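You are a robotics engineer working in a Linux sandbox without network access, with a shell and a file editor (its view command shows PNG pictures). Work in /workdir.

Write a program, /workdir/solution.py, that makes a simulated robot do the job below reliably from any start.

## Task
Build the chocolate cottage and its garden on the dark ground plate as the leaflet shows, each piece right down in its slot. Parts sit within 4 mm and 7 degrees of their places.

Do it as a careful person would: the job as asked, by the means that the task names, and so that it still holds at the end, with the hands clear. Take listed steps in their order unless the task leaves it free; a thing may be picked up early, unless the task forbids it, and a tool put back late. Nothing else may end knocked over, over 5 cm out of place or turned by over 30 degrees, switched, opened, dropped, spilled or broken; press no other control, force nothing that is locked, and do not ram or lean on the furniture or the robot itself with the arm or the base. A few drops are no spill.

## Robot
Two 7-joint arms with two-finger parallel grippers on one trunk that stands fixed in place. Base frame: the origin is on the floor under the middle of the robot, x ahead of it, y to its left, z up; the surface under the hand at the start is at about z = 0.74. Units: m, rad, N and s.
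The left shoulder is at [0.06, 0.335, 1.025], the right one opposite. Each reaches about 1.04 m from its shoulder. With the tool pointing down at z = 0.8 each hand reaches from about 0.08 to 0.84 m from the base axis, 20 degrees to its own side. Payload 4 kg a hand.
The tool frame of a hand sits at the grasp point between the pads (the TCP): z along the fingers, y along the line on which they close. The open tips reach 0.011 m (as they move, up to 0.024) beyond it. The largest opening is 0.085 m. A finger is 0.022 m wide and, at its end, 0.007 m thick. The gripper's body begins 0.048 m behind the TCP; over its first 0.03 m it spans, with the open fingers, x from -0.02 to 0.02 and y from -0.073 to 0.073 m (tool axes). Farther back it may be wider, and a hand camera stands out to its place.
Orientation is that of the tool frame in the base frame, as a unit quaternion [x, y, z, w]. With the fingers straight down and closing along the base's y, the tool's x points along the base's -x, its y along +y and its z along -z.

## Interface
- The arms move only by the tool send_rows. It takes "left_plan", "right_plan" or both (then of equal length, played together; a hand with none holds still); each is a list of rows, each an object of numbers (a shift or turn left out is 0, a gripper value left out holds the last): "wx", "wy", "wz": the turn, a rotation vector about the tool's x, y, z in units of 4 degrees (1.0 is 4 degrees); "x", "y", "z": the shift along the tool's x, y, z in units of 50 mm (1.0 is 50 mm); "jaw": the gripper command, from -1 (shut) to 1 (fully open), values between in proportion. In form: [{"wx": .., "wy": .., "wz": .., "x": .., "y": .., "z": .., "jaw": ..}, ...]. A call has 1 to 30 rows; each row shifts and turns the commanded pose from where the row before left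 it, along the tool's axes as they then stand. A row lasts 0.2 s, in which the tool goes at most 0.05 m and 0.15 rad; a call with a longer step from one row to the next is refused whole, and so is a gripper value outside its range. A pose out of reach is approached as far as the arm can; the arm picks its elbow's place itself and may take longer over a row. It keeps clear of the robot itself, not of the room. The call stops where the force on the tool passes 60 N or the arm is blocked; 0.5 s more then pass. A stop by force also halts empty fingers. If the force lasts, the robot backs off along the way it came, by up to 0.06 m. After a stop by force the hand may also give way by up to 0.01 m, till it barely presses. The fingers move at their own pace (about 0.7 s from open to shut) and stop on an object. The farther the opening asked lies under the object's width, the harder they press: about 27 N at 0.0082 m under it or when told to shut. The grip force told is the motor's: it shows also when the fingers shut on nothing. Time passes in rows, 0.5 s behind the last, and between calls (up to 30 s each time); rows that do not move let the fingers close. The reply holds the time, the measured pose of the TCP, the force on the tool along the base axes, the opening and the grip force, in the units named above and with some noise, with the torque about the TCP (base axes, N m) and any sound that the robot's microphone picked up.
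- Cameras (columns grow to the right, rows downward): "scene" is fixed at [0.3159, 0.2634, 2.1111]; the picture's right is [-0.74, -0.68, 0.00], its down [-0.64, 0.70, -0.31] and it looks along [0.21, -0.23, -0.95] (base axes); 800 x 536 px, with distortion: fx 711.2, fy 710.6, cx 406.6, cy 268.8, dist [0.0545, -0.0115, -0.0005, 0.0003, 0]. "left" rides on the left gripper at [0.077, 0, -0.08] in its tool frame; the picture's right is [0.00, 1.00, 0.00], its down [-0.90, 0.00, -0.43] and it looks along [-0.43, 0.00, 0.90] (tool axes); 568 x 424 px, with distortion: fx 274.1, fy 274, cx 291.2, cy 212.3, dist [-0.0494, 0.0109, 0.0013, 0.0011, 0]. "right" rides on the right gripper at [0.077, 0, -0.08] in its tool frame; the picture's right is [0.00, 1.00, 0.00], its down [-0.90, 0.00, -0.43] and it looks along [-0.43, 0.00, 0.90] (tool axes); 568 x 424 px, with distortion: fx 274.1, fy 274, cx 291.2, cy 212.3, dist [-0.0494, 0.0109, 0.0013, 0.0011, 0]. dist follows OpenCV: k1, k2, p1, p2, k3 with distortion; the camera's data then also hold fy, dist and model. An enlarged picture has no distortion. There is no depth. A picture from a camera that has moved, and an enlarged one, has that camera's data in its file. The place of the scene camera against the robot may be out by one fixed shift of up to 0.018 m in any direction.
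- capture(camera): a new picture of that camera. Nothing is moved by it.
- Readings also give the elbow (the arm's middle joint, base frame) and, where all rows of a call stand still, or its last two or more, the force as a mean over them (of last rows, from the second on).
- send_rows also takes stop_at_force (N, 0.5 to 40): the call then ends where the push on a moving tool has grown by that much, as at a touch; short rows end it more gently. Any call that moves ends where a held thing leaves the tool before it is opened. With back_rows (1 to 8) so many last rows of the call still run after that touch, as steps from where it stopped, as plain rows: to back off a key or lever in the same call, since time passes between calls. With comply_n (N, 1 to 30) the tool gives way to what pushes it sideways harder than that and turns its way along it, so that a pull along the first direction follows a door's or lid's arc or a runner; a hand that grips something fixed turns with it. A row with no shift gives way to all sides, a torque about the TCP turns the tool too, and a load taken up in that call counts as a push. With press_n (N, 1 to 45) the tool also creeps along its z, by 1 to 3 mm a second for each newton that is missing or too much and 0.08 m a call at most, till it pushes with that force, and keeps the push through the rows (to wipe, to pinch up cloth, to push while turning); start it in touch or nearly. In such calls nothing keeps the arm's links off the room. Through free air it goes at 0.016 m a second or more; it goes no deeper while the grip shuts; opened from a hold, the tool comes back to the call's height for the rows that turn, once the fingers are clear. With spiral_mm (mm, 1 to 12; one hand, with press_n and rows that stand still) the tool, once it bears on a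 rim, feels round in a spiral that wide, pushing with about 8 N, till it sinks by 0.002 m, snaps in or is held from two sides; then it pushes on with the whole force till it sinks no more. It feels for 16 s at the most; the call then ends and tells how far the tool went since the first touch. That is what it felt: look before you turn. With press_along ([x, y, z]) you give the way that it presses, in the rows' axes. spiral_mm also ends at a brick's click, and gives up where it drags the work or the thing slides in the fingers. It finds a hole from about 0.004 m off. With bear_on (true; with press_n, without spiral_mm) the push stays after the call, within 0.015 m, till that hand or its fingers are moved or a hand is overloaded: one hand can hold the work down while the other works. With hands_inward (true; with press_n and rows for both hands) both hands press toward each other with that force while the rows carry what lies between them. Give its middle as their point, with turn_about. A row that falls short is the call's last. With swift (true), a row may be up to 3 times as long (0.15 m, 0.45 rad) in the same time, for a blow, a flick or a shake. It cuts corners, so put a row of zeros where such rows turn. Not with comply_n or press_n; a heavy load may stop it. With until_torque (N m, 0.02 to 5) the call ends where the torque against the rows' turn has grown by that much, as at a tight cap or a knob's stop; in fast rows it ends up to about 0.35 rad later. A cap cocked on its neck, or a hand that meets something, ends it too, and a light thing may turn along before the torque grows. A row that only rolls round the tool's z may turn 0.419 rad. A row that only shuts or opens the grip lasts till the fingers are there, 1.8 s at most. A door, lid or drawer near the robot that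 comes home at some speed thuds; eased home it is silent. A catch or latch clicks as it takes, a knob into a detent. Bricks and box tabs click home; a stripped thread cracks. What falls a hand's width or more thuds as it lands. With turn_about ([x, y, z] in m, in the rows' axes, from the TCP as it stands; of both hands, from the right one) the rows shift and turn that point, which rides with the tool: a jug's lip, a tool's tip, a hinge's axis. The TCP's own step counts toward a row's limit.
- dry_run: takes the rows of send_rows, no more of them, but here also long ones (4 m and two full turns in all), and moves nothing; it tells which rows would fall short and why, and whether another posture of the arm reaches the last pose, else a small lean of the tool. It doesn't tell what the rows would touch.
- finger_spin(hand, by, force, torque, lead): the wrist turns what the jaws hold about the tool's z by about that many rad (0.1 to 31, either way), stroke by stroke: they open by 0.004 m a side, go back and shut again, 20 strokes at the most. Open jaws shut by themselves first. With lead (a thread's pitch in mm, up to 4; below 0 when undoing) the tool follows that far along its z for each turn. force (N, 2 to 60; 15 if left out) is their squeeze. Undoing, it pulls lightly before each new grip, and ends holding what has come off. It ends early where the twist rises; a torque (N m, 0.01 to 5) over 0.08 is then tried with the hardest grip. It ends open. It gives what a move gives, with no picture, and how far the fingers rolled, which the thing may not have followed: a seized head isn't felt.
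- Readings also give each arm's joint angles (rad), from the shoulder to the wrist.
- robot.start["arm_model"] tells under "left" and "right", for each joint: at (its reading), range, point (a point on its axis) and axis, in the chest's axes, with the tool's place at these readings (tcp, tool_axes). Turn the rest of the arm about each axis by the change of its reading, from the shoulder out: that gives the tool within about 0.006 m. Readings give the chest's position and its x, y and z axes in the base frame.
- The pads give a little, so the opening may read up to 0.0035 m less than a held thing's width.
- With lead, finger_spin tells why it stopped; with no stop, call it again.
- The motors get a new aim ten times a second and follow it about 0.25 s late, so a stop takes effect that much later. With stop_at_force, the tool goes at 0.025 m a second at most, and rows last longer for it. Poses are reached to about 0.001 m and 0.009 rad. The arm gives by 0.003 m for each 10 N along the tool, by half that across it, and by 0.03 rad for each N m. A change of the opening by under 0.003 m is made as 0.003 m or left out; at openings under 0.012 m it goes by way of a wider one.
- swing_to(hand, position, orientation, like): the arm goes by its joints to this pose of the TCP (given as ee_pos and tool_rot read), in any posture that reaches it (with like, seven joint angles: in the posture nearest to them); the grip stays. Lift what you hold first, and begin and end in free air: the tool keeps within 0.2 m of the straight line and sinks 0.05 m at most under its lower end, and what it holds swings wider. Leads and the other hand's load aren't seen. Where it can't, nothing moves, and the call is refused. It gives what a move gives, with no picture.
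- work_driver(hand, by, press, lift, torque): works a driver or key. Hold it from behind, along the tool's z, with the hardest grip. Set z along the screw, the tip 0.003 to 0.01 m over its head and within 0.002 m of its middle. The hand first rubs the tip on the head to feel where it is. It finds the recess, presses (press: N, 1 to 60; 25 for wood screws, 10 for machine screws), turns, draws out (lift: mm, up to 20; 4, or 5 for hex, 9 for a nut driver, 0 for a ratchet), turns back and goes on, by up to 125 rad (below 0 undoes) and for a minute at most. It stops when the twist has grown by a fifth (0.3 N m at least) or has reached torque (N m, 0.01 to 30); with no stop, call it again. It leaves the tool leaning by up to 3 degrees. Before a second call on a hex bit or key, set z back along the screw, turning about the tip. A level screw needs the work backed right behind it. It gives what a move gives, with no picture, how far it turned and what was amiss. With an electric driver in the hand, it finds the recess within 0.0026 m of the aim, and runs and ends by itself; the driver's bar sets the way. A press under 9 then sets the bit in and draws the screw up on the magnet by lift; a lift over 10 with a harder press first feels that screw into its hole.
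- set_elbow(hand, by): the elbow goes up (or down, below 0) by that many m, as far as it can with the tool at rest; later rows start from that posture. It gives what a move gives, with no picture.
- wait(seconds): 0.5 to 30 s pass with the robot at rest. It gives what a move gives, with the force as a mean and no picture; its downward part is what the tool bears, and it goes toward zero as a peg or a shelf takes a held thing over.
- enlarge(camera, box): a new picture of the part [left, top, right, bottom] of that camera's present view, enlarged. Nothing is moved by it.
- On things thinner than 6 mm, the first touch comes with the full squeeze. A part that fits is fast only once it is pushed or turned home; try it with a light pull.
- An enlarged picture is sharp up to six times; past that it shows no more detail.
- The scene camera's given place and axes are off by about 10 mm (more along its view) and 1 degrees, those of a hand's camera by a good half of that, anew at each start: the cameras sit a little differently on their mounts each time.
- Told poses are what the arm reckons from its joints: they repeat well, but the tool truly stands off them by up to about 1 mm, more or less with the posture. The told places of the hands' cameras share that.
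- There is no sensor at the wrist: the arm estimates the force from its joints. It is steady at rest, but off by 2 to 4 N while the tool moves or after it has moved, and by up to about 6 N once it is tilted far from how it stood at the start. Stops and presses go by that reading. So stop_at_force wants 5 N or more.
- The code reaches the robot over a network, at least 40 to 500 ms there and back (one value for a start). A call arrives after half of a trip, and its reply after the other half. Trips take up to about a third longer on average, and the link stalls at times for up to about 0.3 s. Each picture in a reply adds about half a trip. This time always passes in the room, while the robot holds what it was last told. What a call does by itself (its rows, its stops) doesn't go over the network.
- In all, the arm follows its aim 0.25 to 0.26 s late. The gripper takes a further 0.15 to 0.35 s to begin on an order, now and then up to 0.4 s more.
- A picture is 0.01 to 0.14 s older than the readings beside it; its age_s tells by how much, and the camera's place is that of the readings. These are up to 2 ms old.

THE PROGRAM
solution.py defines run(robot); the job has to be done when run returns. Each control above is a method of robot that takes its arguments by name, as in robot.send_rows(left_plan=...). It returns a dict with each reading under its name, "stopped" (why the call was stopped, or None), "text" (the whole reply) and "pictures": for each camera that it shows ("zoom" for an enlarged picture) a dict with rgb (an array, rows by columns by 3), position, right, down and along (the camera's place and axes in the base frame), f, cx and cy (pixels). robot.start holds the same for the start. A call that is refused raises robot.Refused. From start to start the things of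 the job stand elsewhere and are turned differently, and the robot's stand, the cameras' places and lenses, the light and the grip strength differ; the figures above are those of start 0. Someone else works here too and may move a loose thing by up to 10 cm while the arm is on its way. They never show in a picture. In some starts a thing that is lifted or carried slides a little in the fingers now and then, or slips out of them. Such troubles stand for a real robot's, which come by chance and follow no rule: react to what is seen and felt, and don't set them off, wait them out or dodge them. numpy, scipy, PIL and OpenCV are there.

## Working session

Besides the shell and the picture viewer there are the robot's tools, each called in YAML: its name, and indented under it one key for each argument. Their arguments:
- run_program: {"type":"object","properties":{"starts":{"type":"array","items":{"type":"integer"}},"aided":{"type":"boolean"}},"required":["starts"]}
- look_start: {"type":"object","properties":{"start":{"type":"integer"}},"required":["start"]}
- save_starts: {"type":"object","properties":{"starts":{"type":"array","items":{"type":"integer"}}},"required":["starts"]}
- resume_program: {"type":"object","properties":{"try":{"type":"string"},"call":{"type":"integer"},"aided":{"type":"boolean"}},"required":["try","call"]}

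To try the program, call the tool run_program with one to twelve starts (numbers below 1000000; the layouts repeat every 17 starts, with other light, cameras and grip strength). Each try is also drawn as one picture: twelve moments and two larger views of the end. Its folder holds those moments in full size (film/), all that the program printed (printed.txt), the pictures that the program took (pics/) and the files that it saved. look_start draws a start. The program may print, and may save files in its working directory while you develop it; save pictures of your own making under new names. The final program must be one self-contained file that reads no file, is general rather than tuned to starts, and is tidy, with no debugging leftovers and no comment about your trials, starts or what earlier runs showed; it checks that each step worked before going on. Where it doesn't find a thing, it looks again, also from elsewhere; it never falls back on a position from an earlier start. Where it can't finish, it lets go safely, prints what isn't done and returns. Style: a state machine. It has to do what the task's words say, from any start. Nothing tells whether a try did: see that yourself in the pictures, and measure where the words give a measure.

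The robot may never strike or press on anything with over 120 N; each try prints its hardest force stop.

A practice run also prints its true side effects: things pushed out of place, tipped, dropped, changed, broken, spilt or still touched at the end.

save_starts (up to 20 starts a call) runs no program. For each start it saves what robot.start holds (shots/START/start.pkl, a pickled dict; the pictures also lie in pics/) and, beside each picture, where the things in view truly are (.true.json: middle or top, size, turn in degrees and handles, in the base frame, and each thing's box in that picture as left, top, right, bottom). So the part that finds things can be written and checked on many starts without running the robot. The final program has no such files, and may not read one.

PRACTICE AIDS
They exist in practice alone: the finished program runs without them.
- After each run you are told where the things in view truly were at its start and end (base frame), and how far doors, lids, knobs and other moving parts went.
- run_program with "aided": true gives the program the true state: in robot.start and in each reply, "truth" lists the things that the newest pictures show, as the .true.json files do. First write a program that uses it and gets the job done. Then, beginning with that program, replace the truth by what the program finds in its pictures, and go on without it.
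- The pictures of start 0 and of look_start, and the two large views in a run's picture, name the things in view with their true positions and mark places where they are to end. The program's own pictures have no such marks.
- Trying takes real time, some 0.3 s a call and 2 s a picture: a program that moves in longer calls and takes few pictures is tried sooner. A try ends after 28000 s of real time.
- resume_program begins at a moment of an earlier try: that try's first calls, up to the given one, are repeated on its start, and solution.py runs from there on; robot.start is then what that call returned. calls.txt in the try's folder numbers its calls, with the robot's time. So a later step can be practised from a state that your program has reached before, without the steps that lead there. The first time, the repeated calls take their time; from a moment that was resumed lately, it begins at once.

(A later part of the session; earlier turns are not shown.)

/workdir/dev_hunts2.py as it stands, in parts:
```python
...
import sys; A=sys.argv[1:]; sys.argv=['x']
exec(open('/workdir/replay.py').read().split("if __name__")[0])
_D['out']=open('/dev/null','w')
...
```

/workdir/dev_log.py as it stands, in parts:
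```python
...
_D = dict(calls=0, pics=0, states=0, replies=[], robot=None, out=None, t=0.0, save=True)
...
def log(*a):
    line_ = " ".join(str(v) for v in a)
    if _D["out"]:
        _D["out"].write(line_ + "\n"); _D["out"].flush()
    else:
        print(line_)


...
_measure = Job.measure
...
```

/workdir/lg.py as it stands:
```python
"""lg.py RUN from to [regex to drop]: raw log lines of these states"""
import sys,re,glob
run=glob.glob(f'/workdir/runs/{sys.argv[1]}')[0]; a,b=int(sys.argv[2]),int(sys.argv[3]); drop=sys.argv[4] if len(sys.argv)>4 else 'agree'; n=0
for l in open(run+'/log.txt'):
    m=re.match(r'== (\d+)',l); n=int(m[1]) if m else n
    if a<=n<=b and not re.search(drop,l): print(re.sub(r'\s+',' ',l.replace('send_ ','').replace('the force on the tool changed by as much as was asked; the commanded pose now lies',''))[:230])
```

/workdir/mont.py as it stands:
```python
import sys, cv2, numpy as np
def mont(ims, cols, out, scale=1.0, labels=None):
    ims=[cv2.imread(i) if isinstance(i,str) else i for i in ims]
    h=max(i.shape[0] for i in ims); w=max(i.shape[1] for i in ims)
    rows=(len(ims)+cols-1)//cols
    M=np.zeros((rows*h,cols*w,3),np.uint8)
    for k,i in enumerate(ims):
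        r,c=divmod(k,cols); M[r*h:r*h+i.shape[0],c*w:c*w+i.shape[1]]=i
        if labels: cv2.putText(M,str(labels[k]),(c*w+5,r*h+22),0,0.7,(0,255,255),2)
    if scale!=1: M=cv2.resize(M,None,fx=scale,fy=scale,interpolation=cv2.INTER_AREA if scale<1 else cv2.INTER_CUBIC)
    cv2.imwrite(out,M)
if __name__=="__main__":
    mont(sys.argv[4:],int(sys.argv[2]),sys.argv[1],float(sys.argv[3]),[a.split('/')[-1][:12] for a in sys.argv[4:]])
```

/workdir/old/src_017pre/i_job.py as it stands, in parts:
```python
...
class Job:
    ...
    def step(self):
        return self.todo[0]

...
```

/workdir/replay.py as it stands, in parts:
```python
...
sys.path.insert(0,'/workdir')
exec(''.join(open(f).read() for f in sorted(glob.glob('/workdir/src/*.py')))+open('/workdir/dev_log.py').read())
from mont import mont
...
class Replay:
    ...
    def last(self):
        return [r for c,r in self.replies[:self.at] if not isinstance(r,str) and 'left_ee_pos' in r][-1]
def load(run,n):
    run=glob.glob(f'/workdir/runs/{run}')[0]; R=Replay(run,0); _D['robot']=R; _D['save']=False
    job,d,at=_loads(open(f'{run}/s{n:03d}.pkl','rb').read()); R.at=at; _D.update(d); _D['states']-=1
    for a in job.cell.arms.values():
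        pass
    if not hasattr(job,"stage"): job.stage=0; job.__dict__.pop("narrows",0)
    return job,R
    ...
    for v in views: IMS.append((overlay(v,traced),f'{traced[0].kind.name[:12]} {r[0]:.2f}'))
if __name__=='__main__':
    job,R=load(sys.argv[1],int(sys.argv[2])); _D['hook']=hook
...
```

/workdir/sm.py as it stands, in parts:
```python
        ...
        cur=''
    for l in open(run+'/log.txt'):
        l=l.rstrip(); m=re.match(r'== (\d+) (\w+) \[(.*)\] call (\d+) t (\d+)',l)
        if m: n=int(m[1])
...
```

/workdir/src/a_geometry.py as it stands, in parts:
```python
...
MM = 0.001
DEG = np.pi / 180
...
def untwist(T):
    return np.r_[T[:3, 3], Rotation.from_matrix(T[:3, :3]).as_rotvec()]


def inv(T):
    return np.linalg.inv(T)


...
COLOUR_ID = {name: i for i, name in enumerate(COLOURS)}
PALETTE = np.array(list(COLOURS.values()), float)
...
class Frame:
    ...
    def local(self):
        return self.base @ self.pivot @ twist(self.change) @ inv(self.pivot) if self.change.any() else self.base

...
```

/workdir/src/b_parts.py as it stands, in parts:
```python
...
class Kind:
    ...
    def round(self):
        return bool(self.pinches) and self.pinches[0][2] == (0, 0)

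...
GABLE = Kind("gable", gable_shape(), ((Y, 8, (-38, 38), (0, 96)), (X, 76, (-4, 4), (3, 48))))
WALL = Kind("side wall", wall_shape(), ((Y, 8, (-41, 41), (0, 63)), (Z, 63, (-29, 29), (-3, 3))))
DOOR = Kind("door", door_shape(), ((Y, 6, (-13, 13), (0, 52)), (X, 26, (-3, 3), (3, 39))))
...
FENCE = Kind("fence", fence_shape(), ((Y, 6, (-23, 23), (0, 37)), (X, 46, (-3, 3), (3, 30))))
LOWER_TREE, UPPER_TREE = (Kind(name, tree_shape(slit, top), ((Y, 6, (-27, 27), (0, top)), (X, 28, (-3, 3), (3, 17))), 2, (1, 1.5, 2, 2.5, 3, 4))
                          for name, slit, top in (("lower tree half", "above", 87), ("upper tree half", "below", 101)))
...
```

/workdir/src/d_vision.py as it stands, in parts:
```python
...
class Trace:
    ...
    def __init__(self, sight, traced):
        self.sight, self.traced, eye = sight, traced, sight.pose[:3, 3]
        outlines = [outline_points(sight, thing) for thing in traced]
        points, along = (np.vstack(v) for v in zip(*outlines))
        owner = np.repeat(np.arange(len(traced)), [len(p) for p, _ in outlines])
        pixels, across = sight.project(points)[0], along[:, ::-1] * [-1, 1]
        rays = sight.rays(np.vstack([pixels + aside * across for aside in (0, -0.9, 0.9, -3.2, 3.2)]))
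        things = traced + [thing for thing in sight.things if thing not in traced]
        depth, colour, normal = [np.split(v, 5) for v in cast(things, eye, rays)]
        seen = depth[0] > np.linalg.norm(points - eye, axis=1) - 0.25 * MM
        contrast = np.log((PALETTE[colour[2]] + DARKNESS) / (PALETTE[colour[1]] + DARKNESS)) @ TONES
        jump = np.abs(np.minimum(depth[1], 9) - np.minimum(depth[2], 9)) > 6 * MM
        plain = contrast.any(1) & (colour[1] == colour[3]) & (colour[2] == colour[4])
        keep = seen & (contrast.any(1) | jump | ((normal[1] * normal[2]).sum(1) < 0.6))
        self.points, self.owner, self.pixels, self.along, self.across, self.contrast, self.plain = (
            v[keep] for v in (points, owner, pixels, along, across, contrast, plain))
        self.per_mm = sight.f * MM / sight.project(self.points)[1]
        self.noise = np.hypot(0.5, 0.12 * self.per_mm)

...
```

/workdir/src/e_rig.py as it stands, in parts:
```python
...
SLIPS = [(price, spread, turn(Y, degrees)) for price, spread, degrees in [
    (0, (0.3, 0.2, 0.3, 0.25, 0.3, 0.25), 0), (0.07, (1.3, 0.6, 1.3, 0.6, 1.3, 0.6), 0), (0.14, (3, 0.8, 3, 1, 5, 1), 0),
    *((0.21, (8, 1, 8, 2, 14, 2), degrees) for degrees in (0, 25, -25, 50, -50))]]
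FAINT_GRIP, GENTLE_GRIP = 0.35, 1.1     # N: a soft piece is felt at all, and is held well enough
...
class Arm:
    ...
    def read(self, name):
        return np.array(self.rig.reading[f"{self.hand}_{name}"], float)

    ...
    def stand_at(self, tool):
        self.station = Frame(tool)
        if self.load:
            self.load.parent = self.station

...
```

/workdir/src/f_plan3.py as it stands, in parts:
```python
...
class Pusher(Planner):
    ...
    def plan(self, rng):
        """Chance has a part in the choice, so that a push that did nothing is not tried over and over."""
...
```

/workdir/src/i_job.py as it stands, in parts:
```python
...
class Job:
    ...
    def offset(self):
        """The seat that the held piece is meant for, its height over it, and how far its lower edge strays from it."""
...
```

```bash
cd /workdir; python3 lg.py 029_start57 1 200 | grep -E "^==|MEASURE|SETBACK|PLAN|SEAT|level" | awk '/^==/{s=$2" "$3" "$4$5; next} {print s, $0}' | grep -vE "ALIGN" | cut -c1-200 | head -120
```

```text
1 SURVEY [backgable]  level 0.740335011978508 [-5.05 3.81 -6.89 -0.41 0.45 -0.18] [-0.04 0.02 -9.68 0.13 -0.22 0.04] 
2 CHOOSE [backgable]  PLAN 3.9 left w8 tilt 45 back 0 rise 131 -> right w8 tilt 45 back 0 rise 40 MEET [665. 9. 815.] cpu 22.9 
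6 CARRY [backgable]  MEASURE h 58.6 stray 1.71 off [-1.52 -0.5 58.62 -0.49 0.3 0.38] inhand [ 0.4 -0.56 -1.37 -0.1 -0.54 -0.5 ] plate [682.31 -74.01 -93.88] 
8 INSERT [backgable]  MEASURE h -0.6 stray 0.37 off [-0.06 -0.17 -0.57 -0.22 -0.06 0.29] inhand [ 0.19 -0.54 -1.68 -0.06 -0.36 -0.48] plate [682.41 -74.08 -93.9 ] 
10 CHECK [frontgable]  SEAT back gable [ 0.05 0. -0.29 -0.03 -0.02 -0.04] 
11 CHOOSE [frontgable]  PLAN 1.4 left w8 tilt 30 back 0 rise 131 -> left w8 tilt 30 back 0 rise 116 cpu 1.0 
14 CARRY [frontgable]  MEASURE h 111.7 stray 1.19 off [ 0.69 0.81 111.7 0.12 -0.53 -0.22] inhand [-2.21 -0.87 3.33 -0.17 0.54 0.28] plate [682.3 -74.08 -93.91] 
16 INSERT [frontgable]  MEASURE h -0.4 stray 0.50 off [ 0.3 0.21 -0.45 0.07 -0.14 -0.26] inhand [-2.5 -0.85 3.98 -0.15 0.73 0.3 ] plate [682.1 -73.85 -93.88] 
18 CHECK [rightwall]  SEAT front gable [ 0.05 0.05 -0.28 -0.02 -0. -0.05] 
19 CHOOSE [rightwall]  PLAN 1.5 left w8 tilt 30 back 0 rise 83 -> left w8 tilt 30 back 0 rise 116 cpu 4.8 
22 CARRY [rightwall]  MEASURE h 124.6 stray 3.64 off [ -4.08 -0.6 124.5 -0.33 -4.11 -0.07] inhand [-0.49 -0.56 -0.2 0.26 -0.35 0.07] plate [682.04 -74.13 -93.9 ] 
24 INSERT [rightwall]  MEASURE h 61.9 stray 1.55 off [-3.21 0.58 61.77 0.02 -0.55 1.2 ] inhand [-0.21 0.27 -0.4 0.73 -0.75 -1.27] plate [681.92 -74.29 -93.88] 
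26 INSERT [rightwall]  MEASURE h 55.7 stray 0.75 off [-4.03 0.04 55.57 -0.16 0.14 0.42] inhand [-0.2 0.3 -0.3 0.8 -0.8 -1.34] plate [681.71 -74.34 -93.9 ] 
28 INSERT [rightwall]  MEASURE h 10.6 stray 0.52 off [ 0.31 -0.41 10.59 -0.35 -0.25 -0.02] inhand [-0.02 0.25 -0.38 0.97 -0.87 -1.26] plate [681.77 -74.29 -93.87] 
30 INSERT [rightwall]  MEASURE h 9.5 stray 0.34 off [ 0.22 -0.24 9.55 -0.37 -0.35 -0.03] inhand [-0.08 0.28 -0.38 0.97 -0.9 -1.24] plate [681.69 -74.18 -93.87] 
32 INSERT [rightwall]  MEASURE h 8.3 stray 0.97 off [-0.1 0.94 8.27 0.09 -0.29 0.06] inhand [-0.19 0.27 -0.31 1.02 -0.96 -1.18] plate [681.76 -74.11 -93.87] 
34 INSERT [rightwall]  MEASURE h 9.3 stray 0.54 off [ 0.38 -0.28 9.29 -0.18 -0.13 -0.17] inhand [-0.13 0.31 -0.38 1.08 -1.2 -1.02] plate [681.81 -74.37 -93.88] 
36 INSERT [rightwall]  MEASURE h 7.9 stray 1.14 off [ 0.9 0.55 7.93 0.25 -0.26 0.25] inhand [ 0.1 0.26 -0.4 1.08 -1.58 -0.87] plate [682.19 -74.4 -93.87] 
38 INSERT [rightwall]  MEASURE h 9.4 stray 0.50 off [-0.04 -0.44 9.38 -0.28 -0.2 -0.12] inhand [ 0.09 0.24 -0.39 1.12 -1.68 -0.84] plate [682.09 -74.35 -93.86] 
40 INSERT [rightwall]  MEASURE h 7.6 stray 0.45 off [-0.05 -0.3 7.61 0.08 0.37 0.2 ] inhand [ 0.04 0.23 -0.31 1.12 -1.71 -0.8 ] plate [681.96 -74.36 -93.87] 
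42 INSERT [rightwall]  MEASURE h 7.7 stray 1.34 off [ 0.11 1.2 7.66 0.16 -0.05 0.26] inhand [ 0.08 0.21 -0.34 1.14 -1.72 -0.77] plate [681.97 -74.3 -93.88] 
44 INSERT [rightwall]  MEASURE h 8.5 stray 0.34 off [ 0.19 -0.11 8.54 -0.54 -0.13 0.33] inhand [ 0.17 0.11 -0.37 1.21 -1.72 -0.66] plate [681.91 -74.4 -93.86] 
46 INSERT [rightwall]  MEASURE h 9.3 stray 0.28 off [-0.01 -0.05 9.33 0.41 -0.08 -0.23] inhand [ 0.04 0.14 -0.35 1.18 -1.83 -0.63] plate [681.92 -74.37 -93.83] 
48 INSERT [rightwall]  MEASURE h 9.0 stray 0.69 off [-0.4 0.45 8.97 -0.17 0.19 0.16] inhand [ 0.08 0.07 -0.37 1.07 -1.92 -0.56] plate [681.9 -74.39 -93.84] 
50 INSERT [rightwall]  MEASURE h 9.3 stray 0.42 off [ 0.1 -0.37 9.25 0.12 -0.02 -0.04] inhand [ 0.17 0.03 -0.35 1.13 -2.05 -0.41] plate [682.16 -74.43 -93.86] 
50 INSERT [rightwall]  SETBACK the right wall does not go in 
52 CHOOSE [rightwall]  PLAN 1.2 left - -> left w8 tilt 32 back 0 rise 116 cpu 0.7 
53 CARRY [rightwall]  MEASURE h 122.5 stray 2.08 off [ -7.98 0.94 122.22 -0.27 -0.93 0.26] inhand [-2.11 0. 1.46 0.05 2.64 -0.08] plate [681.86 -74.28 -93.88] 
55 INSERT [rightwall]  MEASURE h 62.0 stray 0.90 off [-3.16 0.45 61.87 0.34 -0.1 -0.36] inhand [-2.16 -0.02 1.78 0.02 2.57 -0.04] plate [681.79 -74.44 -93.87] 
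57 INSERT [rightwall]  MEASURE h 55.7 stray 0.84 off [-3.41 0.34 55.62 0.01 -0.37 0.6 ] inhand [-2.18 0.23 1.82 0.13 2.46 -0.54] plate [681.73 -74.5 -93.88] 
59 INSERT [rightwall]  MEASURE h 12.0 stray 1.31 off [ 0.66 1.02 11.96 0.09 -0.15 -0.19] inhand [-2.05 0.29 1.76 0.16 2.42 -0.52] plate [681.71 -74.41 -93.85] 
61 INSERT [rightwall]  MEASURE h 7.7 stray 0.79 off [-0.1 0.54 7.65 -0.08 0.38 0.34] inhand [-2.01 0.32 1.76 0.13 2.4 -0.49] plate [681.81 -74.45 -93.86] 
63 INSERT [rightwall]  MEASURE h 7.9 stray 0.62 off [-0.14 0.47 7.89 0.07 -0.06 0.2 ] inhand [-1.99 0.28 1.78 0.22 2.38 -0.52] plate [681.79 -74.5 -93.85] 
65 INSERT [rightwall]  MEASURE h 7.4 stray 0.65 off [0.2 0.4 7.44 0.06 0.15 0.31] inhand [-2.07 0.29 1.8 0.27 2.38 -0.52] plate [681.88 -74.4 -93.86] 
67 INSERT [rightwall]  MEASURE h 8.1 stray 0.66 off [ 0.6 0.23 8.11 -0.19 -0.36 0.07] inhand [-2. 0.29 1.78 0.34 2.33 -0.5 ] plate [681.65 -74.41 -93.86] 
69 INSERT [rightwall]  MEASURE h 6.5 stray 0.51 off [-0.24 0.2 6.51 -0.07 0.06 0.33] inhand [-1.99 0.26 1.74 0.36 2.31 -0.46] plate [681.9 -74.35 -93.86] 
71 INSERT [rightwall]  MEASURE h 8.9 stray 0.90 off [-0.72 0.4 8.91 0.07 0.25 -0.25] inhand [-2.07 0.28 1.99 0.33 2.28 -0.41] plate [681.85 -74.49 -93.92] 
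73 INSERT [rightwall]  MEASURE h 8.9 stray 0.78 off [ 0.76 -0.01 8.89 0.08 -0.86 0.16] inhand [-2.05 0.29 1.78 0.33 2. -0.32] plate [681.81 -74.55 -93.9 ] 
75 INSERT [rightwall]  MEASURE h 8.3 stray 0.65 off [ 0.26 -0.56 8.3 -0.33 -0.17 0.06] inhand [-1.77 0.17 1.69 0.32 1.68 -0.16] plate [681.86 -74.39 -93.91] 
77 INSERT [rightwall]  MEASURE h 6.8 stray 1.02 off [-0.52 0.71 6.83 0.01 0.06 0.25] inhand [-1.93 0.15 1.73 0.26 1.7 -0.16] plate [681.84 -74.39 -93.9 ] 
79 INSERT [rightwall]  MEASURE h 9.0 stray 0.31 off [-0.16 0.14 8.99 0.13 -0.36 0.15] inhand [-1.92 0.12 1.74 0.2 1.71 -0.06] plate [681.87 -74.49 -93.92] 
81 INSERT [rightwall]  MEASURE h 9.1 stray 0.75 off [ 0.16 -0.45 9.09 -0.11 0.18 -0.42] inhand [-1.73 0.08 1.7 0.24 1.59 0.01] plate [682.98 -74.79 -93.94] 
81 INSERT [rightwall]  SETBACK the right wall does not go in 
83 CHOOSE [rightwall]  PLAN 1.3 left - -> left w8 tilt 30 back 0 rise 116 cpu 0.7 
84 CARRY [rightwall]  MEASURE h 122.2 stray 3.02 off [ -6.28 1.31 122.02 0.06 -3.35 -0.58] inhand [-0.37 -0.09 -0.1 -0.28 0.22 0.08] plate [681.88 -74.51 -93.94] 
86 INSERT [rightwall]  MEASURE h 61.4 stray 0.58 off [-4.2 0.23 61.22 0.09 0.02 -0.19] inhand [-0.27 -0.14 -0.05 -0.31 0.16 0.09] plate [681.82 -74.57 -93.94] 
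88 INSERT [rightwall]  MEASURE h 55.5 stray 0.30 off [-3.52 0.11 55.35 0.16 0. 0.23] inhand [-0.22 -0.27 -0.03 -0.42 0.14 0.12] plate [681.84 -74.54 -93.94] 
90 INSERT [rightwall]  MEASURE h 10.9 stray 0.92 off [-0.28 0.6 10.92 -0.1 -0.2 -0.24] inhand [-0.14 -0.28 -0.05 -0.47 0.15 0.17] plate [681.89 -74.39 -93.93] 
92 INSERT [rightwall]  MEASURE h 0.5 stray 1.58 off [ 0.46 0.84 0.54 0.11 -0.03 0.97] inhand [-0.1 0.21 -0.19 -0.31 -0.15 -0.62] plate [681.96 -74.49 -93.9 ] 
94 CHECK [leftwall]  SEAT right wall [ 0.13 0.08 -0.12 -0.05 0.01 -0.17] 
95 CHOOSE [leftwall]  PLAN 1.2 left w8 tilt 30 back 0 rise 72 -> left w8 tilt 30 back 0 rise 116 cpu 3.3 
98 CARRY [leftwall]  MEASURE h 115.8 stray 3.13 off [ -4. -0.01 115.73 -0.44 -3.58 0.07] inhand [-0.59 -0.69 0.03 0.29 -0.13 0.28] plate [681.99 -74.63 -93.96] 
100 INSERT [leftwall]  MEASURE h 61.9 stray 0.70 off [-4.44 0.12 61.74 -0.25 0.45 0.05] inhand [-0.82 -0.78 0.03 0.26 0.08 0.42] plate [681.96 -74.6 -93.96] 
102 INSERT [leftwall]  MEASURE h 55.3 stray 0.76 off [-3.84 -0.42 55.14 -0.2 0.05 -0.29] inhand [-0.88 -0.91 0.02 0.18 0.21 0.74] plate [681.77 -74.59 -93.93] 
104 INSERT [leftwall]  MEASURE h 10.8 stray 4.00 off [ 1.18 2.47 10.76 0.51 -0.77 2.01] inhand [-0.94 0.06 0.19 0.5 -0.37 -1.04] plate [681.79 -74.65 -93.95] 
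106 INSERT [leftwall]  MEASURE h 9.4 stray 0.30 off [ 0.17 -0.04 9.39 0.36 -0.03 0.2 ] inhand [-0.7 0.08 0.02 0.46 -0.47 -1.31] plate [681.73 -74.64 -93.96] 
108 INSERT [leftwall]  MEASURE h 9.3 stray 0.50 off [ 0.34 -0.2 9.31 -0.03 -0.35 0.31] inhand [-0.59 0.1 -0.09 0.42 -0.61 -1.47] plate [681.84 -74.64 -93.96] 
110 INSERT [leftwall]  MEASURE h 9.3 stray 0.34 off [-0.22 0.03 9.3 0.08 -0.15 -0.27] inhand [-0.46 0.12 -0.08 0.16 -0.83 -1.54] plate [681.89 -74.73 -93.96] 
112 INSERT [leftwall]  MEASURE h 9.3 stray 0.69 off [ 0.62 0.17 9.27 0.14 -0.27 -0.23] inhand [-0.35 0.01 -0.1 0.14 -1.06 -1.58] plate [681.95 -74.75 -93.97] 
114 INSERT [leftwall]  MEASURE h 9.4 stray 0.59 off [-0.44 0.15 9.44 -0.06 0.02 0.32] inhand [-0.34 -0.02 -0.08 0.17 -1.17 -1.6 ] plate [682.08 -74.59 -93.98] 
116 INSERT [leftwall]  MEASURE h 9.2 stray 0.35 off [ 0.15 -0.18 9.18 -0.12 -0.16 -0.24] inhand [-0.28 -0.09 -0.12 0.16 -1.31 -1.55] plate [681.96 -74.67 -93.98] 
118 INSERT [leftwall]  MEASURE h 9.2 stray 0.56 off [ 0.49 0.2 9.24 0.46 -0.36 -0.1 ] inhand [-0.19 0.05 -0.14 0.16 -1.63 -1.7 ] plate [681.91 -74.63 -93.98] 
120 INSERT [leftwall]  MEASURE h 9.2 stray 0.48 off [ 0.26 -0.29 9.21 -0.21 -0.18 -0.2 ] inhand [-0.07 -0.06 -0.17 0.14 -1.84 -1.57] plate [681.93 -74.74 -93.99] 
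122 INSERT [leftwall]  MEASURE h 9.3 stray 0.43 off [ 0.08 0.25 9.25 0.26 -0.31 0.32] inhand [-0.06 -0.04 -0.14 0.13 -1.99 -1.62] plate [682.05 -74.7 -93.99] 
124 INSERT [leftwall]  MEASURE h 6.5 stray 0.88 off [-0.15 0.67 6.51 0.03 0.13 0.3 ] inhand [-0.01 -0.13 -0.19 0.14 -1.96 -1.54] plate [682.14 -74.67 -94.02] 
126 INSERT [leftwall]  MEASURE h 9.2 stray 0.33 off [ 0.16 0.15 9.24 -0.08 -0.24 -0.21] inhand [ 0.08 -0.06 -0.15 0.17 -2.07 -1.63] plate [682.1 -74.44 -94.09] 
126 INSERT [leftwall]  SETBACK the left wall does not go in 
128 CHOOSE [leftwall]  PLAN 1.2 left - -> left w8 tilt 32 back 0 rise 116 cpu 0.7 
129 CARRY [leftwall]  MEASURE h 116.3 stray 3.17 off [ -4.5 1.75 116.16 0.09 -3.56 -0.26] inhand [-0.13 0.09 -0.19 -0.15 0.14 -0.04] plate [682.04 -74.05 -94.09] 
131 INSERT [leftwall]  MEASURE h 61.8 stray 0.35 off [-3.71 -0.18 61.64 -0.19 -0.1 0.26] inhand [-0.01 0.19 -0.31 -0.04 0.23 -0.06] plate [681.95 -74.16 -94.07] 
133 INSERT [leftwall]  MEASURE h 56.2 stray 0.39 off [-3.42 -0.17 56.06 0.05 -0.01 -0.27] inhand [ 0.15 0.19 -0.32 0.16 0.15 0.13] plate [681.91 -74.08 -94.05] 
135 INSERT [leftwall]  MEASURE h 11.9 stray 0.96 off [-0.65 -0.41 11.89 -0.02 -0.25 0.09] inhand [ 0.16 0.26 -0.29 0.01 -0.02 0.08] plate [682.09 -74.22 -94.08] 
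137 INSERT [leftwall]  MEASURE h 9.4 stray 0.33 off [ 0.27 -0.11 9.37 0.05 -0.48 0.12] inhand [ 0.11 0.11 -0.14 -0.03 -0.15 0. ] plate [682.18 -74.15 -94.09] 
139 INSERT [leftwall]  MEASURE h 9.5 stray 0.43 off [-0.23 -0.26 9.49 -0.08 -0.15 0.13] inhand [ 0.15 0.02 -0.1 -0.04 -0.29 -0. ] plate [682.11 -74.26 -94.08] 
141 INSERT [leftwall]  MEASURE h 9.4 stray 0.29 off [ 0.27 -0.01 9.4 -0.12 -0.27 0.16] inhand [ 0.18 -0.04 -0.08 0. -0.37 -0.01] plate [682.06 -74.15 -94.07] 
143 INSERT [leftwall]  MEASURE h 9.6 stray 0.41 off [-0.09 0.14 9.63 0.22 0.3 -0.44] inhand [ 0.37 -0.02 -0.01 0.04 -0.43 0.04] plate [682.21 -74.3 -94.06] 
145 INSERT [leftwall]  MEASURE h 9.3 stray 0.39 off [-0.19 -0.34 9.35 -0.19 -0.2 0. ] inhand [ 0.19 0.03 -0.1 -0.04 -0.6 0.08] plate [681.98 -74.17 -94.07] 
147 INSERT [leftwall]  MEASURE h 7.8 stray 0.84 off [0.01 0.77 7.8 0.31 0.02 0.12] inhand [ 0.15 -0.07 -0.11 -0.05 -0.63 0.2 ] plate [681.96 -74.09 -94.09] 
149 INSERT [leftwall]  MEASURE h 9.4 stray 0.54 off [ 0.47 -0.26 9.35 -0.1 -0.32 -0.01] inhand [ 0.22 0.01 -0.17 -0.13 -0.69 0.1 ] plate [681.96 -74.24 -94.1 ] 
151 INSERT [leftwall]  MEASURE h 9.4 stray 0.31 off [ 0.22 -0.15 9.4 0.1 0.03 -0.07] inhand [ 0.28 -0.15 -0.14 -0.08 -0.88 0.21] plate [681.96 -74.07 -94.08] 
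153 INSERT [leftwall]  MEASURE h 9.2 stray 0.28 off [ 0.14 0.2 9.24 0.08 -0.18 -0.07] inhand [ 0.27 -0.13 -0.11 -0.05 -1.1 0.23] plate [682.01 -74.13 -94.1 ] 
155 INSERT [leftwall]  MEASURE h 6.5 stray 0.85 off [-0.58 0.49 6.51 -0.29 -0.09 0.11] inhand [ 0.42 -0.17 -0.21 -0.09 -1.25 0.33] plate [682.1 -74.06 -94.12] 
157 INSERT [leftwall]  MEASURE h 9.3 stray 0.44 off [ 0.15 0.38 9.31 -0.13 -0.21 -0.04] inhand [ 0.47 0.02 -0.19 -0.22 -1.37 0.11] plate [682.13 -74.15 -94.13] 
157 INSERT [leftwall]  SETBACK the left wall does not go in 
159 CHOOSE [leftwall]  PLAN 1.6 left - -> left w8 tilt 33 back 0 rise 116 cpu 0.7 
160 CARRY [leftwall]  MEASURE h 116.5 stray 2.47 off [ -5.44 1.37 116.35 0.03 -3.36 -0.14] inhand [-0.13 0.04 -0.22 -0.04 0.28 -0.1 ] plate [682.06 -73.95 -94.14] 
162 INSERT [leftwall]  MEASURE h 61.5 stray 0.47 off [-3.65 -0.34 61.4 -0.31 0.01 -0.23] inhand [-0.05 0.08 -0.26 0.08 0.3 -0. ] plate [681.96 -74.07 -94.11] 
164 INSERT [leftwall]  MEASURE h 56.2 stray 0.50 off [-3.82 -0.06 56.06 0.21 0.06 -0.14] inhand [ 0.08 0.13 -0.17 0.08 0.21 -0.06] plate [681.73 -74.21 -94.12] 
166 INSERT [leftwall]  MEASURE h 10.6 stray 0.85 off [-0.38 -0.44 10.63 -0.04 -0.38 -0.15] inhand [ 0.13 0.11 -0.27 0.22 0.01 -0.01] plate [681.99 -74.16 -94.11] 
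168 INSERT [leftwall]  MEASURE h 9.3 stray 0.21 off [ 0.03 -0. 9.32 -0.13 -0.37 -0.27] inhand [ 0.13 0.06 -0.16 0.11 -0.22 0.01] plate [682.05 -74.21 -94.12] 
170 INSERT [leftwall]  MEASURE h 9.4 stray 0.48 off [-0.2 -0.23 9.41 0.16 -0.16 0.24] inhand [ 0.17 0.02 -0.11 0.1 -0.46 -0.08] plate [682.03 -74.15 -94.11] 
172 INSERT [leftwall]  MEASURE h 9.3 stray 0.61 off [ 0.55 0.17 9.27 0.08 -0.3 0.16] inhand [ 0.21 -0.03 -0.13 0.1 -0.59 0.01] plate [682.14 -74.19 -94.13] 
174 INSERT [leftwall]  MEASURE h 9.4 stray 0.22 off [ 0.03 -0.19 9.43 -0.11 -0. 0.05] inhand [ 0.27 -0.04 -0.11 0.02 -0.74 0.09] plate [682.14 -74.17 -94.12] 
176 INSERT [leftwall]  MEASURE h 9.4 stray 0.68 off [-0.55 -0.39 9.41 -0.05 -0.06 0. ] inhand [ 0.28 -0.17 -0.12 0. -0.82 0.14] plate [682.13 -74.09 -94.13] 
178 INSERT [leftwall]  MEASURE h 9.3 stray 0.37 off [ 0.03 -0.35 9.28 -0.18 -0.19 -0.03] inhand [ 0.33 -0.24 -0.17 0.03 -0.91 0.22] plate [682.08 -74.14 -94.12] 
180 INSERT [leftwall]  MEASURE h 9.2 stray 0.58 off [ 0.4 0.35 9.25 -0.17 -0.22 -0.11] inhand [ 0.29 -0.21 -0.13 0.01 -0.93 0.29] plate [682.23 -74.18 -94.14] 
182 INSERT [leftwall]  MEASURE h 8.8 stray 0.70 off [-0.66 0.07 8.81 0.26 0.2 -0.22] inhand [ 0.41 -0.31 -0.02 -0.04 -0.95 0.4 ] plate [682.1 -74.22 -94.11] 
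184 INSERT [leftwall]  MEASURE h 9.3 stray 0.66 off [ 0.22 -0.47 9.29 -0.22 -0.12 0.29] inhand [ 0.39 -0.3 -0.03 -0.03 -1.07 0.38] plate [681.97 -74.27 -94.12] 
186 INSERT [leftwall]  MEASURE h 0.2 stray 0.38 off [-0.27 0.17 0.19 -0.23 -0.19 0.05] inhand [ 0.39 -0.37 -0.07 0.05 -1.12 0.41] plate [682.01 -74.28 -94.12] 
188 CHECK [chimney]call  SEAT left wall [ 0.05 0.01 -0.07 -0.03 0. -0.31] 
189 CHOOSE [chimney]call  PLAN 1.9 left w20 tilt 45 back 0 rise 72 -> left w20 tilt 45 back 0 rise 116 cpu 4.9 
192 CARRY [chimney]call  MEASURE h 116.8 stray 1.40 off [ -1.09 0.87 116.76 0.05 -0.39 0.01] inhand [ 1.06 -0.38 0.82 -0.1 -0.06 -0.09] plate [681.57 -74.14 -94.06] 
194 INSERT [chimney]call  MEASURE h 0.6 stray 0.45 off [-0.05 0.43 0.59 -0.07 0.01 0.1 ] inhand [ 1.13 -0.3 0.91 -0.05 -0.13 -0.1 ] plate [681.93 -74.19 -94.1 ] 
196 CHECK [door]call  SEAT chimney [ 0.08 0.04 0.12 -0.05 -0.2 0.26] 
197 CHOOSE [door]call  PLAN 1.9 left w26 tilt 15 back 0 rise 70 -> left w26 tilt 15 back 0 rise 131 cpu 3.5 
200 CARRY [door]call  SETBACK the door slipped out of the left hand 
```

```bash
cd /workdir; export OMP_NUM_THREADS=1; python3 replay.py 029_start57 104 1 2>&1 | cut -c1-200 | tail -20; ls v/o*.png
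```

```text
== 104 INSERT [left wall] call 493 t 0 cpu 0
   494 send_ l n23  [705.5 -47.3 828. ] F [ 1. -0. -3.] open 8.0 35.0 t 897  
      agree ground plate 0.98 n571 pic254 [-0.2 -0.4 -0.3 -0.   0.  -0. ] [ 0.4  0.  -0.3  0.2  0.1  0.1]
      agree side wall 0.77 n97 pic254
      agree side wall 0.64 n121 pic254
      agree side wall 0.96 n101 pic254
      agree side wall 0.96 n100 pic254
    MEASURE h 10.8 stray 4.00 off [ 1.18  2.47 10.76  0.51 -0.77  2.01] inhand [-0.94  0.06  0.19  0.5  -0.37 -1.04] plate [681.79 -74.65 -93.95]
10 overlays
v/o0.png
v/o1.png
v/o2.png
```

View /workdir/v/o2.png

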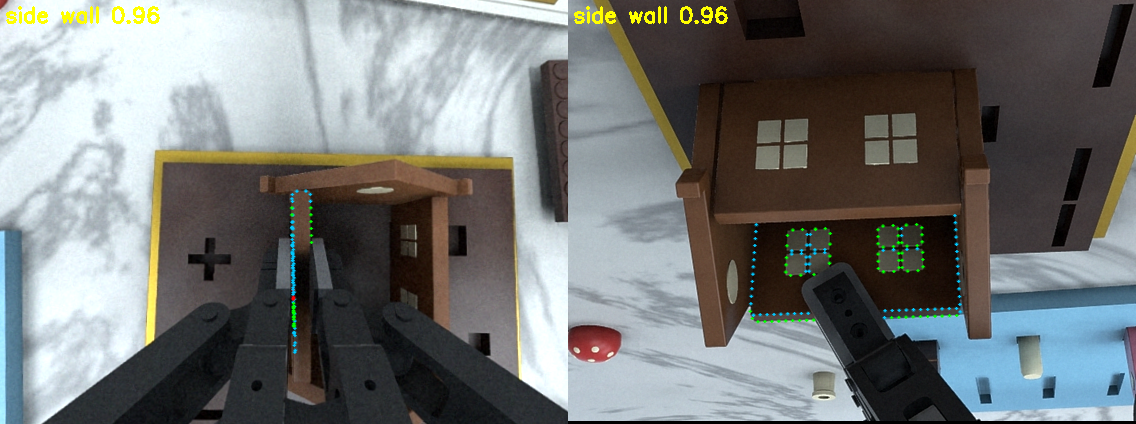

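View /workdir/v/o0.png

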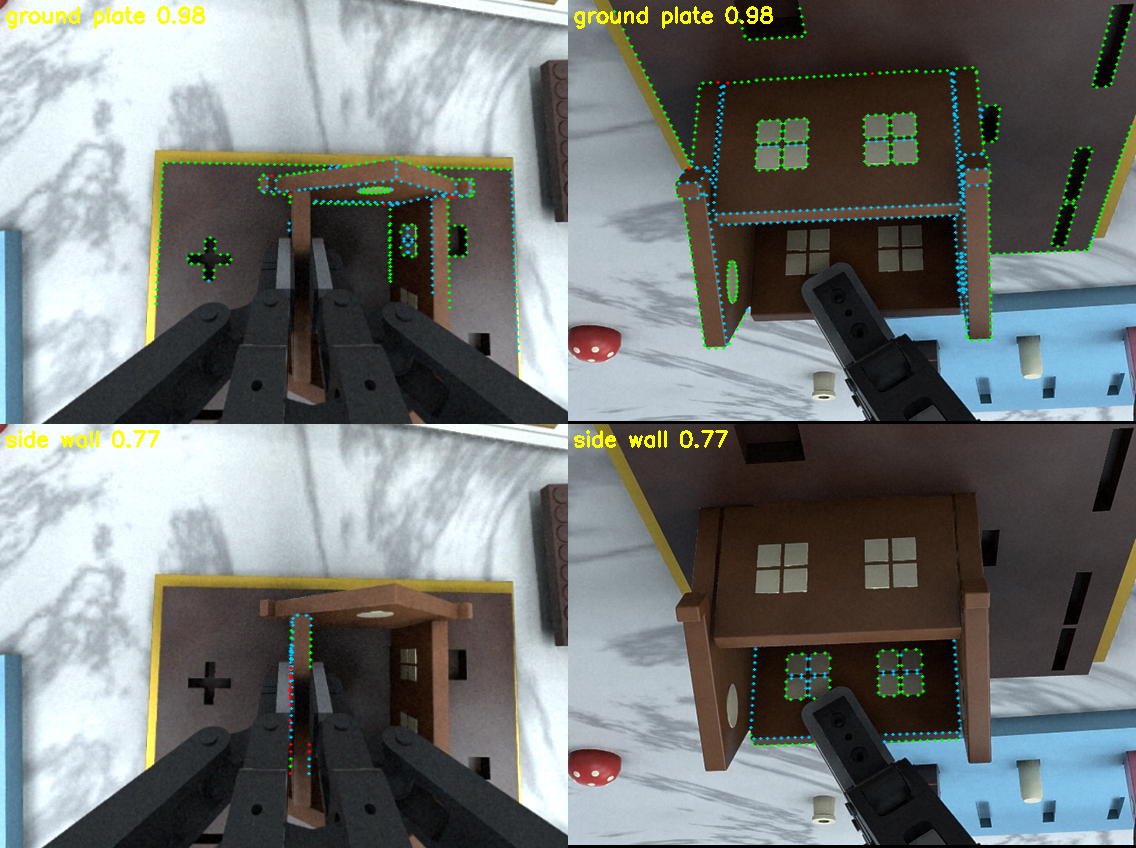

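```bash
cd /workdir; cp -r src old/src_029; grep -n "def cast" -A28 src/a_geometry.py; cat > /tmp/t70.py <<'EOF'
"""t70.py VARIANT RUNGLOB: replays the measures of all placements"""
import sys,glob,re,pickle,os
variant,pattern=sys.argv[1],sys.argv[2]
src=open('/workdir/replay.py').read().split("if __name__")[0]
src=src.replace("exec(''.join(open(f).read() for f in sorted(glob.glob('/workdir/src/*.py')))+","exec(edit(''.join(open(f).read() for f in sorted(glob.glob('/workdir/src/*.py'))))+")
def edit(s):
    def sub(a,b):
        nonlocal s
        assert a in s,a
        s=s.replace(a,b)
    if 'A' in variant:
        sub('''        contrast = np.log((PALETTE''','''        for k in range(1, 5):
            seen &= (colour[k] != COLOUR_ID["black"]) | (depth[k] > np.linalg.norm(points - eye, axis=1) - 2 * MM)
        contrast = np.log((PALETTE''')
    if 'B' in variant:
        sub("(0.07, (1.3, 0.6, 1.3, 0.6, 1.3, 0.6), 0), (0.14, (3, 0.8, 3, 1, 5, 1), 0)","(0.07, (1.3, 0.6, 1.3, 0.3, 1.3, 0.3), 0), (0.14, (3, 0.6, 3, 0.3, 5, 0.3), 0)")
        sub("(8, 1, 8, 2, 14, 2)","(8, 0.6, 8, 0.3, 14, 0.3)")
    return s
exec(src)
_D['out']=open(os.devnull,'w')
u=np.repeat([MM,DEG],3); res=[]
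for run in sorted(glob.glob('/workdir/runs/'+pattern)):
    st=[(int(m[1]),m[2]) for l in open(run+'/log.txt') for m in [re.match(r'== (\d+) (\w+)',l)] if m]
    for i,(n,name) in enumerate(st):
        if name!='CARRY': continue
        j=i+1
        while j<len(st) and st[j][1] in('ALIGN','INSERT'): j+=1
        if j>=len(st) or j==i+1: continue
        rn=os.path.basename(run)
        _,R2=load(rn,st[j][0]); end=R2.at
        job,R=load(rn,n); k=job.plan.piece.kind
        if k not in (GABLE,WALL,FENCE,DOOR,LOWER_TREE,UPPER_TREE) or job.plan.place.width>0.01: continue
        if k is GABLE and 'g' not in variant: continue
        rows=[]
        try:
            while R.at<end and len(rows)<12:
                c,r=R.replies[R.at]
                if c in('capture','enlarge'):
                    job.stage=len(job.step.narrows)-1; job.pecks=0
                    _measure(job,wide=not rows); p=job.plan.piece; seat,h,s=job.offset()
                    rows.append(np.r_[untwist(inv(seat)@p.pose)/u,untwist(p.local@job.plan.place.grip)/u])
                else:
                    R.at+=1
                    if not isinstance(r,str) and 'left_ee_pos' in r:
                        job.cell.rig.reading=r
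                        for a in job.cell.arms.values(): a.stand_at(a.tool)
        except Setback as e: print(rn,n,'SETBACK',e)
        if not rows: continue
        rows=np.array(rows); res.append((rn,n,job.step.name,st[j][1],rows))
        print(rn,n,job.step.name,st[j][1],len(rows),'last off',np.round(rows[-1,[0,1,2,3,5]],2),'inhand y wx wz first',np.round(rows[0,[7,9,11]],2),'last',np.round(rows[-1,[7,9,11]],2),flush=True)
        pickle.dump(res,open(f'/tmp/t70_{variant}_{pattern.replace("*","")}.pkl','wb'))
EOF
export OMP_NUM_THREADS=1; (timeout 280 python3 /tmp/t70.py 0 '029_start57' > /tmp/a0.txt 2>&1; timeout 200 python3 /tmp/t70.py 0 '029_start64' >> /tmp/a0.txt 2>&1) & (timeout 280 python3 /tmp/t70.py A '029_start57' > /tmp/a1.txt 2>&1; timeout 200 python3 /tmp/t70.py A '029_start64' >> /tmp/a1.txt 2>&1); wait; cut -c5- /tmp/a0.txt; echo; cut -c5- /tmp/a1.txt
```

```text
207:    def cast(self, origin, rays):
208-        """Depth, colour and normal at which each ray first meets the shape."""
209-        depth = np.full(len(rays), np.inf)
210-        colour, normal = np.zeros(len(rays), int), np.zeros((len(rays), 3))
211-        to_middle = self.middle - origin
212-        near = np.nonzero(to_middle @ to_middle - (rays @ to_middle) ** 2 < self.radius ** 2)[0]
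213-        for s in self.solids if len(near) else ():
214-            rate = rays[near] @ s.planes[:, :3].T
215-            rate[np.abs(rate) < 1e-12] = 1e-12
216-            t = -(s.planes[:, :3] @ origin + s.planes[:, 3]) / rate
217-            entries = np.where(rate < 0, t, -np.inf)
218-            enter, leave = entries.max(1), np.where(rate > 0, t, np.inf).min(1)
219-            hit = (enter < leave) & (enter > 0) & (enter < depth[near])
220-            depth[near[hit]], colour[near[hit]] = enter[hit], s.colour
221-            normal[near[hit]] = s.planes[entries[hit].argmax(1), :3]
222-        return depth, colour, normal
223-
224-
225-class Frame:
226-    """A pose that may ride on a parent. Once freed, a fit may shift it along and turn it about its pivot's axes."""
227-
228-    def __init__(self, local, parent=None):
229-        self.base, self.parent = local, parent
230-        self.change, self.pivot, self.spread = np.zeros(6), np.eye(4), None
231-
232-    @property
233-    def local(self):
234-        return self.base @ self.pivot @ twist(self.change) @ inv(self.pivot) if self.change.any() else self.base
235-
--
277:def cast(things, origin, rays):
278-    """Depth, colour and normal at which each ray first meets one of the things."""
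279-    depth, colour, normal = np.full(len(rays), np.inf), np.zeros(len(rays), int), np.zeros((len(rays), 3))
280-    for thing in things:
281-        T = thing.pose
282-        rot = T[:3, :3]
283-        d, c, n = thing.shape.cast((origin - T[:3, 3]) @ rot, rays @ rot)
284-        nearer = d < depth
285-        depth[nearer], colour[nearer], normal[nearer] = d[nearer], c[nearer], n[nearer] @ rot.T
286-    return depth, colour, normal
287-
288-
289-def distances(cloud, things, limit):
290-    """For each point its distance from the things, up to the limit."""
291-    room, (x, y, z) = np.full(len(cloud), limit), np.ascontiguousarray(cloud.T)
292-    for thing in things:
293-        T = thing.pose
294-        frame = apply(T, thing.shape.frame)
295-        low, high = frame.min(0) - limit, frame.max(0) + limit
296-        near = np.nonzero((z < high[2]) & (z > low[2]) & (y < high[1]) & (y > low[1]) & (x < high[0]) & (x > low[0]))[0]
297-        if len(near):
298-            room[near] = np.minimum(room[near], thing.shape.distance(apply(inv(T), cloud[near]), limit))
299-    return room
300-
301-
302-def swept(points, poses):
303-    """The points at each of the poses."""
304-    poses = np.reshape(poses, (-1, 4, 4))
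305-    return points @ poses[:, :3, :3].transpose(0, 2, 1) + poses[:, None, :3, 3]
start57 22 right wall RECOVER 12 last off [-0.13 -0.74 11.15 -0.13 -0.55] inhand y wx wz first [-0.56  0.26  0.07] last [ 0.32  1.06 -1.13]
start57 53 right wall RECOVER 12 last off [-0.36  0.28 11.42 -0.11  0.29] inhand y wx wz first [ 0.    0.05 -0.08] last [ 0.32  0.17 -0.48]
start57 84 right wall RELEASE 12 last off [-0.29  0.66 10.89 -0.12 -0.27] inhand y wx wz first [-0.09 -0.28  0.08] last [-0.27 -0.47  0.2 ]
start57 98 left wall RECOVER 12 last off [ 0.17 -0.04  9.39  0.36  0.2 ] inhand y wx wz first [-0.69  0.29  0.28] last [ 0.08  0.46 -1.31]
start57 129 left wall RECOVER 12 last off [-0.23 -0.26  9.49 -0.08  0.13] inhand y wx wz first [ 0.09 -0.15 -0.04] last [ 0.02 -0.04 -0.  ]
start57 160 left wall RELEASE 12 last off [-0.2  -0.23  9.41  0.16  0.24] inhand y wx wz first [ 0.04 -0.04 -0.1 ] last [ 0.02  0.1  -0.08]
start57 261 lower tree half RELEASE 3 last off [-0.09  0.17 -0.28 -0.02 -0.02] inhand y wx wz first [-0.58  0.04 -0.28] last [-0.64  0.23 -0.34]
start57 277 upper tree half RELEASE 6 last off [-0.18  0.29 -0.32 -0.08  0.1 ] inhand y wx wz first [-0.65 -0.21 -0.36] last [-0.75 -0.12 -0.32]
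start57 299 middle fence CHOOSE 1 last off [-17.18  -0.42 102.36  -0.16   0.12] inhand y wx wz first [-0.87 -0.02 -0.08] last [-0.87 -0.02 -0.08]
start57 302 middle fence RELEASE 4 last off [ 0.06 -0.16  0.81 -0.   -0.07] inhand y wx wz first [ 0.01 -0.05  0.03] last [ 0.11 -0.33  0.1 ]
start57 310 left fence RELEASE 3 last off [-0.39 -0.16  0.59 -0.2  -0.32] inhand y wx wz first [-0.53  0.11 -0.32] last [-0.59  0.18 -0.34]
start57 318 right fence RELEASE 3 last off [ 0.2  -0.13  0.53  0.01  0.55] inhand y wx wz first [-0.54  0.05 -0.27] last [-0.67  0.09 -0.33]
start64 21 right wall RELEASE 10 last off [ 0.26  0.59  0.01  0.18 -0.04] inhand y wx wz first [-0.31  0.56  0.08] last [-0.07  0.82  0.07]
start64 44 left wall RELEASE 10 last off [ 0.2   0.22 -0.23 -0.08 -0.13] inhand y wx wz first [-0.22 -0.65 -0.17] last [-0.36 -0.71  0.03]
start64 115 lower tree half RELEASE 3 last off [-0.56 -0.06 -0.71 -0.49  0.7 ] inhand y wx wz first [ 0.17 -0.27 -1.14] last [ 0.26  0.4  -0.77]
start64 131 upper tree half RELEASE 9 last off [-0.26  0.19 -0.11  0.14 -0.14] inhand y wx wz first [-0.34  0.49  0.09] last [-0.56  0.34  0.16]
start64 151 left fence RECOVER 12 last off [-0.31  0.31 11.07 -0.09 -0.26] inhand y wx wz first [ 0.46  0.5  -2.13] last [ 0.41  0.61 -2.01]
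start64 176 left fence RECOVER 12 last off [-0.68  0.75  8.73  0.28  0.09] inhand y wx wz first [ 0.14 -0.   -0.29] last [ 0.02 -0.01 -0.08]
start64 201 left fence RECOVER 12 last off [-0.33 -0.29  8.94 -0.07 -0.12] inhand y wx wz first [ 0.2  -0.03 -0.33] last [ 0.05 -0.01 -0.04]
start64 226 left fence RECOVER 12 last off [ 0.56 -0.65 11.92 -0.24  0.05] inhand y wx wz first [ 0.11 -0.08 -0.25] last [-0.   -0.03 -0.  ]
start64 251 left fence RECOVER 12 last off [-0.07 -0.88  8.95 -0.21 -0.2 ] inhand y wx wz first [ 0.16 -0.06 -0.25] last [ 0.09 -0.02 -0.07]
start64 276 left fence RECOVER 12 last off [ 0.27  0.11 10.97  0.07 -0.26] inhand y wx wz first [ 0.09 -0.05 -0.22] last [-0.04 -0.02  0.1 ]

start57 22 right wall RECOVER 12 last off [-0.7  -1.83 10.57 -0.31 -2.03] inhand y wx wz first [-0.59  0.38  0.21] last [-0.61  0.46  0.25]
start57 53 right wall RECOVER 12 last off [-0.74 -0.39 10.99 -0.   -0.86] inhand y wx wz first [-0.4  -0.31  0.23] last [-0.53 -0.52  0.46]
start57 84 right wall RELEASE 12 last off [-0.31  0.63 10.86 -0.05 -0.33] inhand y wx wz first [-0.09 -0.27  0.09] last [-0.38 -0.57  0.21]
start57 98 left wall RECOVER 12 last off [-0.36 -1.76  8.98 -0.38 -1.31] inhand y wx wz first [-0.68  0.3   0.26] last [-0.79  0.34  0.38]
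start57 129 left wall RECOVER 12 last off [-0.25 -0.74  9.46 -0.5   0.09] inhand y wx wz first [ 0.03 -0.26 -0.02] last [0.04 0.29 0.26]
start57 160 left wall RELEASE 12 last off [-0.43 -1.17  9.2  -0.36 -0.38] inhand y wx wz first [-0.48 -0.21  0.72] last [-0.34  0.19  0.73]
start57 261 lower tree half RELEASE 3 last off [-0.07  0.23 -0.3   0.02  0.01] inhand y wx wz first [-0.55  0.02 -0.33] last [-0.61  0.23 -0.39]
start57 277 upper tree half RELEASE 6 last off [-0.18  0.26 -0.33 -0.11  0.09] inhand y wx wz first [-0.66 -0.27 -0.39] last [-0.74 -0.14 -0.32]
start57 299 middle fence CHOOSE 1 last off [-17.22  -0.41 102.22  -0.09   0.2 ] inhand y wx wz first [-0.81  0.07 -0.13] last [-0.81  0.07 -0.13]
start57 302 middle fence RELEASE 4 last off [ 0.07 -0.17  0.81 -0.   -0.06] inhand y wx wz first [ 0.02 -0.04  0.03] last [ 0.14 -0.32  0.09]
start57 310 left fence RELEASE 3 last off [-0.39 -0.17  0.58 -0.19 -0.33] inhand y wx wz first [-0.54  0.11 -0.32] last [-0.61  0.18 -0.32]
start57 318 right fence RELEASE 3 last off [ 0.21 -0.15  0.54  0.03  0.46] inhand y wx wz first [-0.59  0.02 -0.2 ] last [-0.74  0.05 -0.24]
start64 21 right wall RELEASE 10 last off [ 0.18  0.49 -0.03  0.13 -0.14] inhand y wx wz first [-0.14  0.62  0.25] last [-0.12  0.82  0.18]
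start64 44 left wall RELEASE 10 last off [ 0.16  0.28 -0.27 -0.09 -0.02] inhand y wx wz first [-0.22 -0.68 -0.16] last [-0.26 -0.66 -0.07]
start64 115 lower tree half RELEASE 3 last off [-1.17 -0.81 -0.29 -0.95  0.68] inhand y wx wz first [ 0.12  0.58 -0.32] last [ 0.07  0.68 -0.43]
start64 131 upper tree half RELEASE 9 last off [-0.27  0.19 -0.11  0.14 -0.13] inhand y wx wz first [-0.34  0.49  0.09] last [-0.56  0.35  0.15]
start64 151 left fence RECOVER 12 last off [-0.15  0.41 11.32  0.16 -0.03] inhand y wx wz first [-0.34  0.04 -0.17] last [ 0.37  0.43 -2.28]
start64 176 left fence RECOVER 12 last off [-0.76  0.67  8.81  0.24  0.06] inhand y wx wz first [ 0.13 -0.01 -0.28] last [ 0.03  0.03 -0.04]
start64 201 left fence RECOVER 12 last off [-0.39 -0.3   8.82 -0.11 -0.06] inhand y wx wz first [ 0.2  -0.   -0.32] last [ 0.07  0.03 -0.09]
start64 226 left fence RECOVER 12 last off [ 0.54 -0.64 11.89 -0.2   0.04] inhand y wx wz first [ 0.11 -0.08 -0.25] last [-0.02 -0.06 -0.  ]
start64 251 left fence RECOVER 12 last off [-0.08 -0.89  8.95 -0.2  -0.19] inhand y wx wz first [ 0.16 -0.07 -0.25] last [ 0.08 -0.03 -0.07]
start64 276 left fence RECOVER 12 last off [ 0.47  0.15 11.39  0.22 -0.15] inhand y wx wz first [ 0.09 -0.05 -0.23] last [-0.09 -0.1  -0.02]
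start64 301 left fence RECOVER 12 last off [-0.37 -0.21  8.83  0.    0.19] inhand y wx wz first [ 0.13 -0.08 -0.24] last [-0.01 -0.02 -0.1 ]
```

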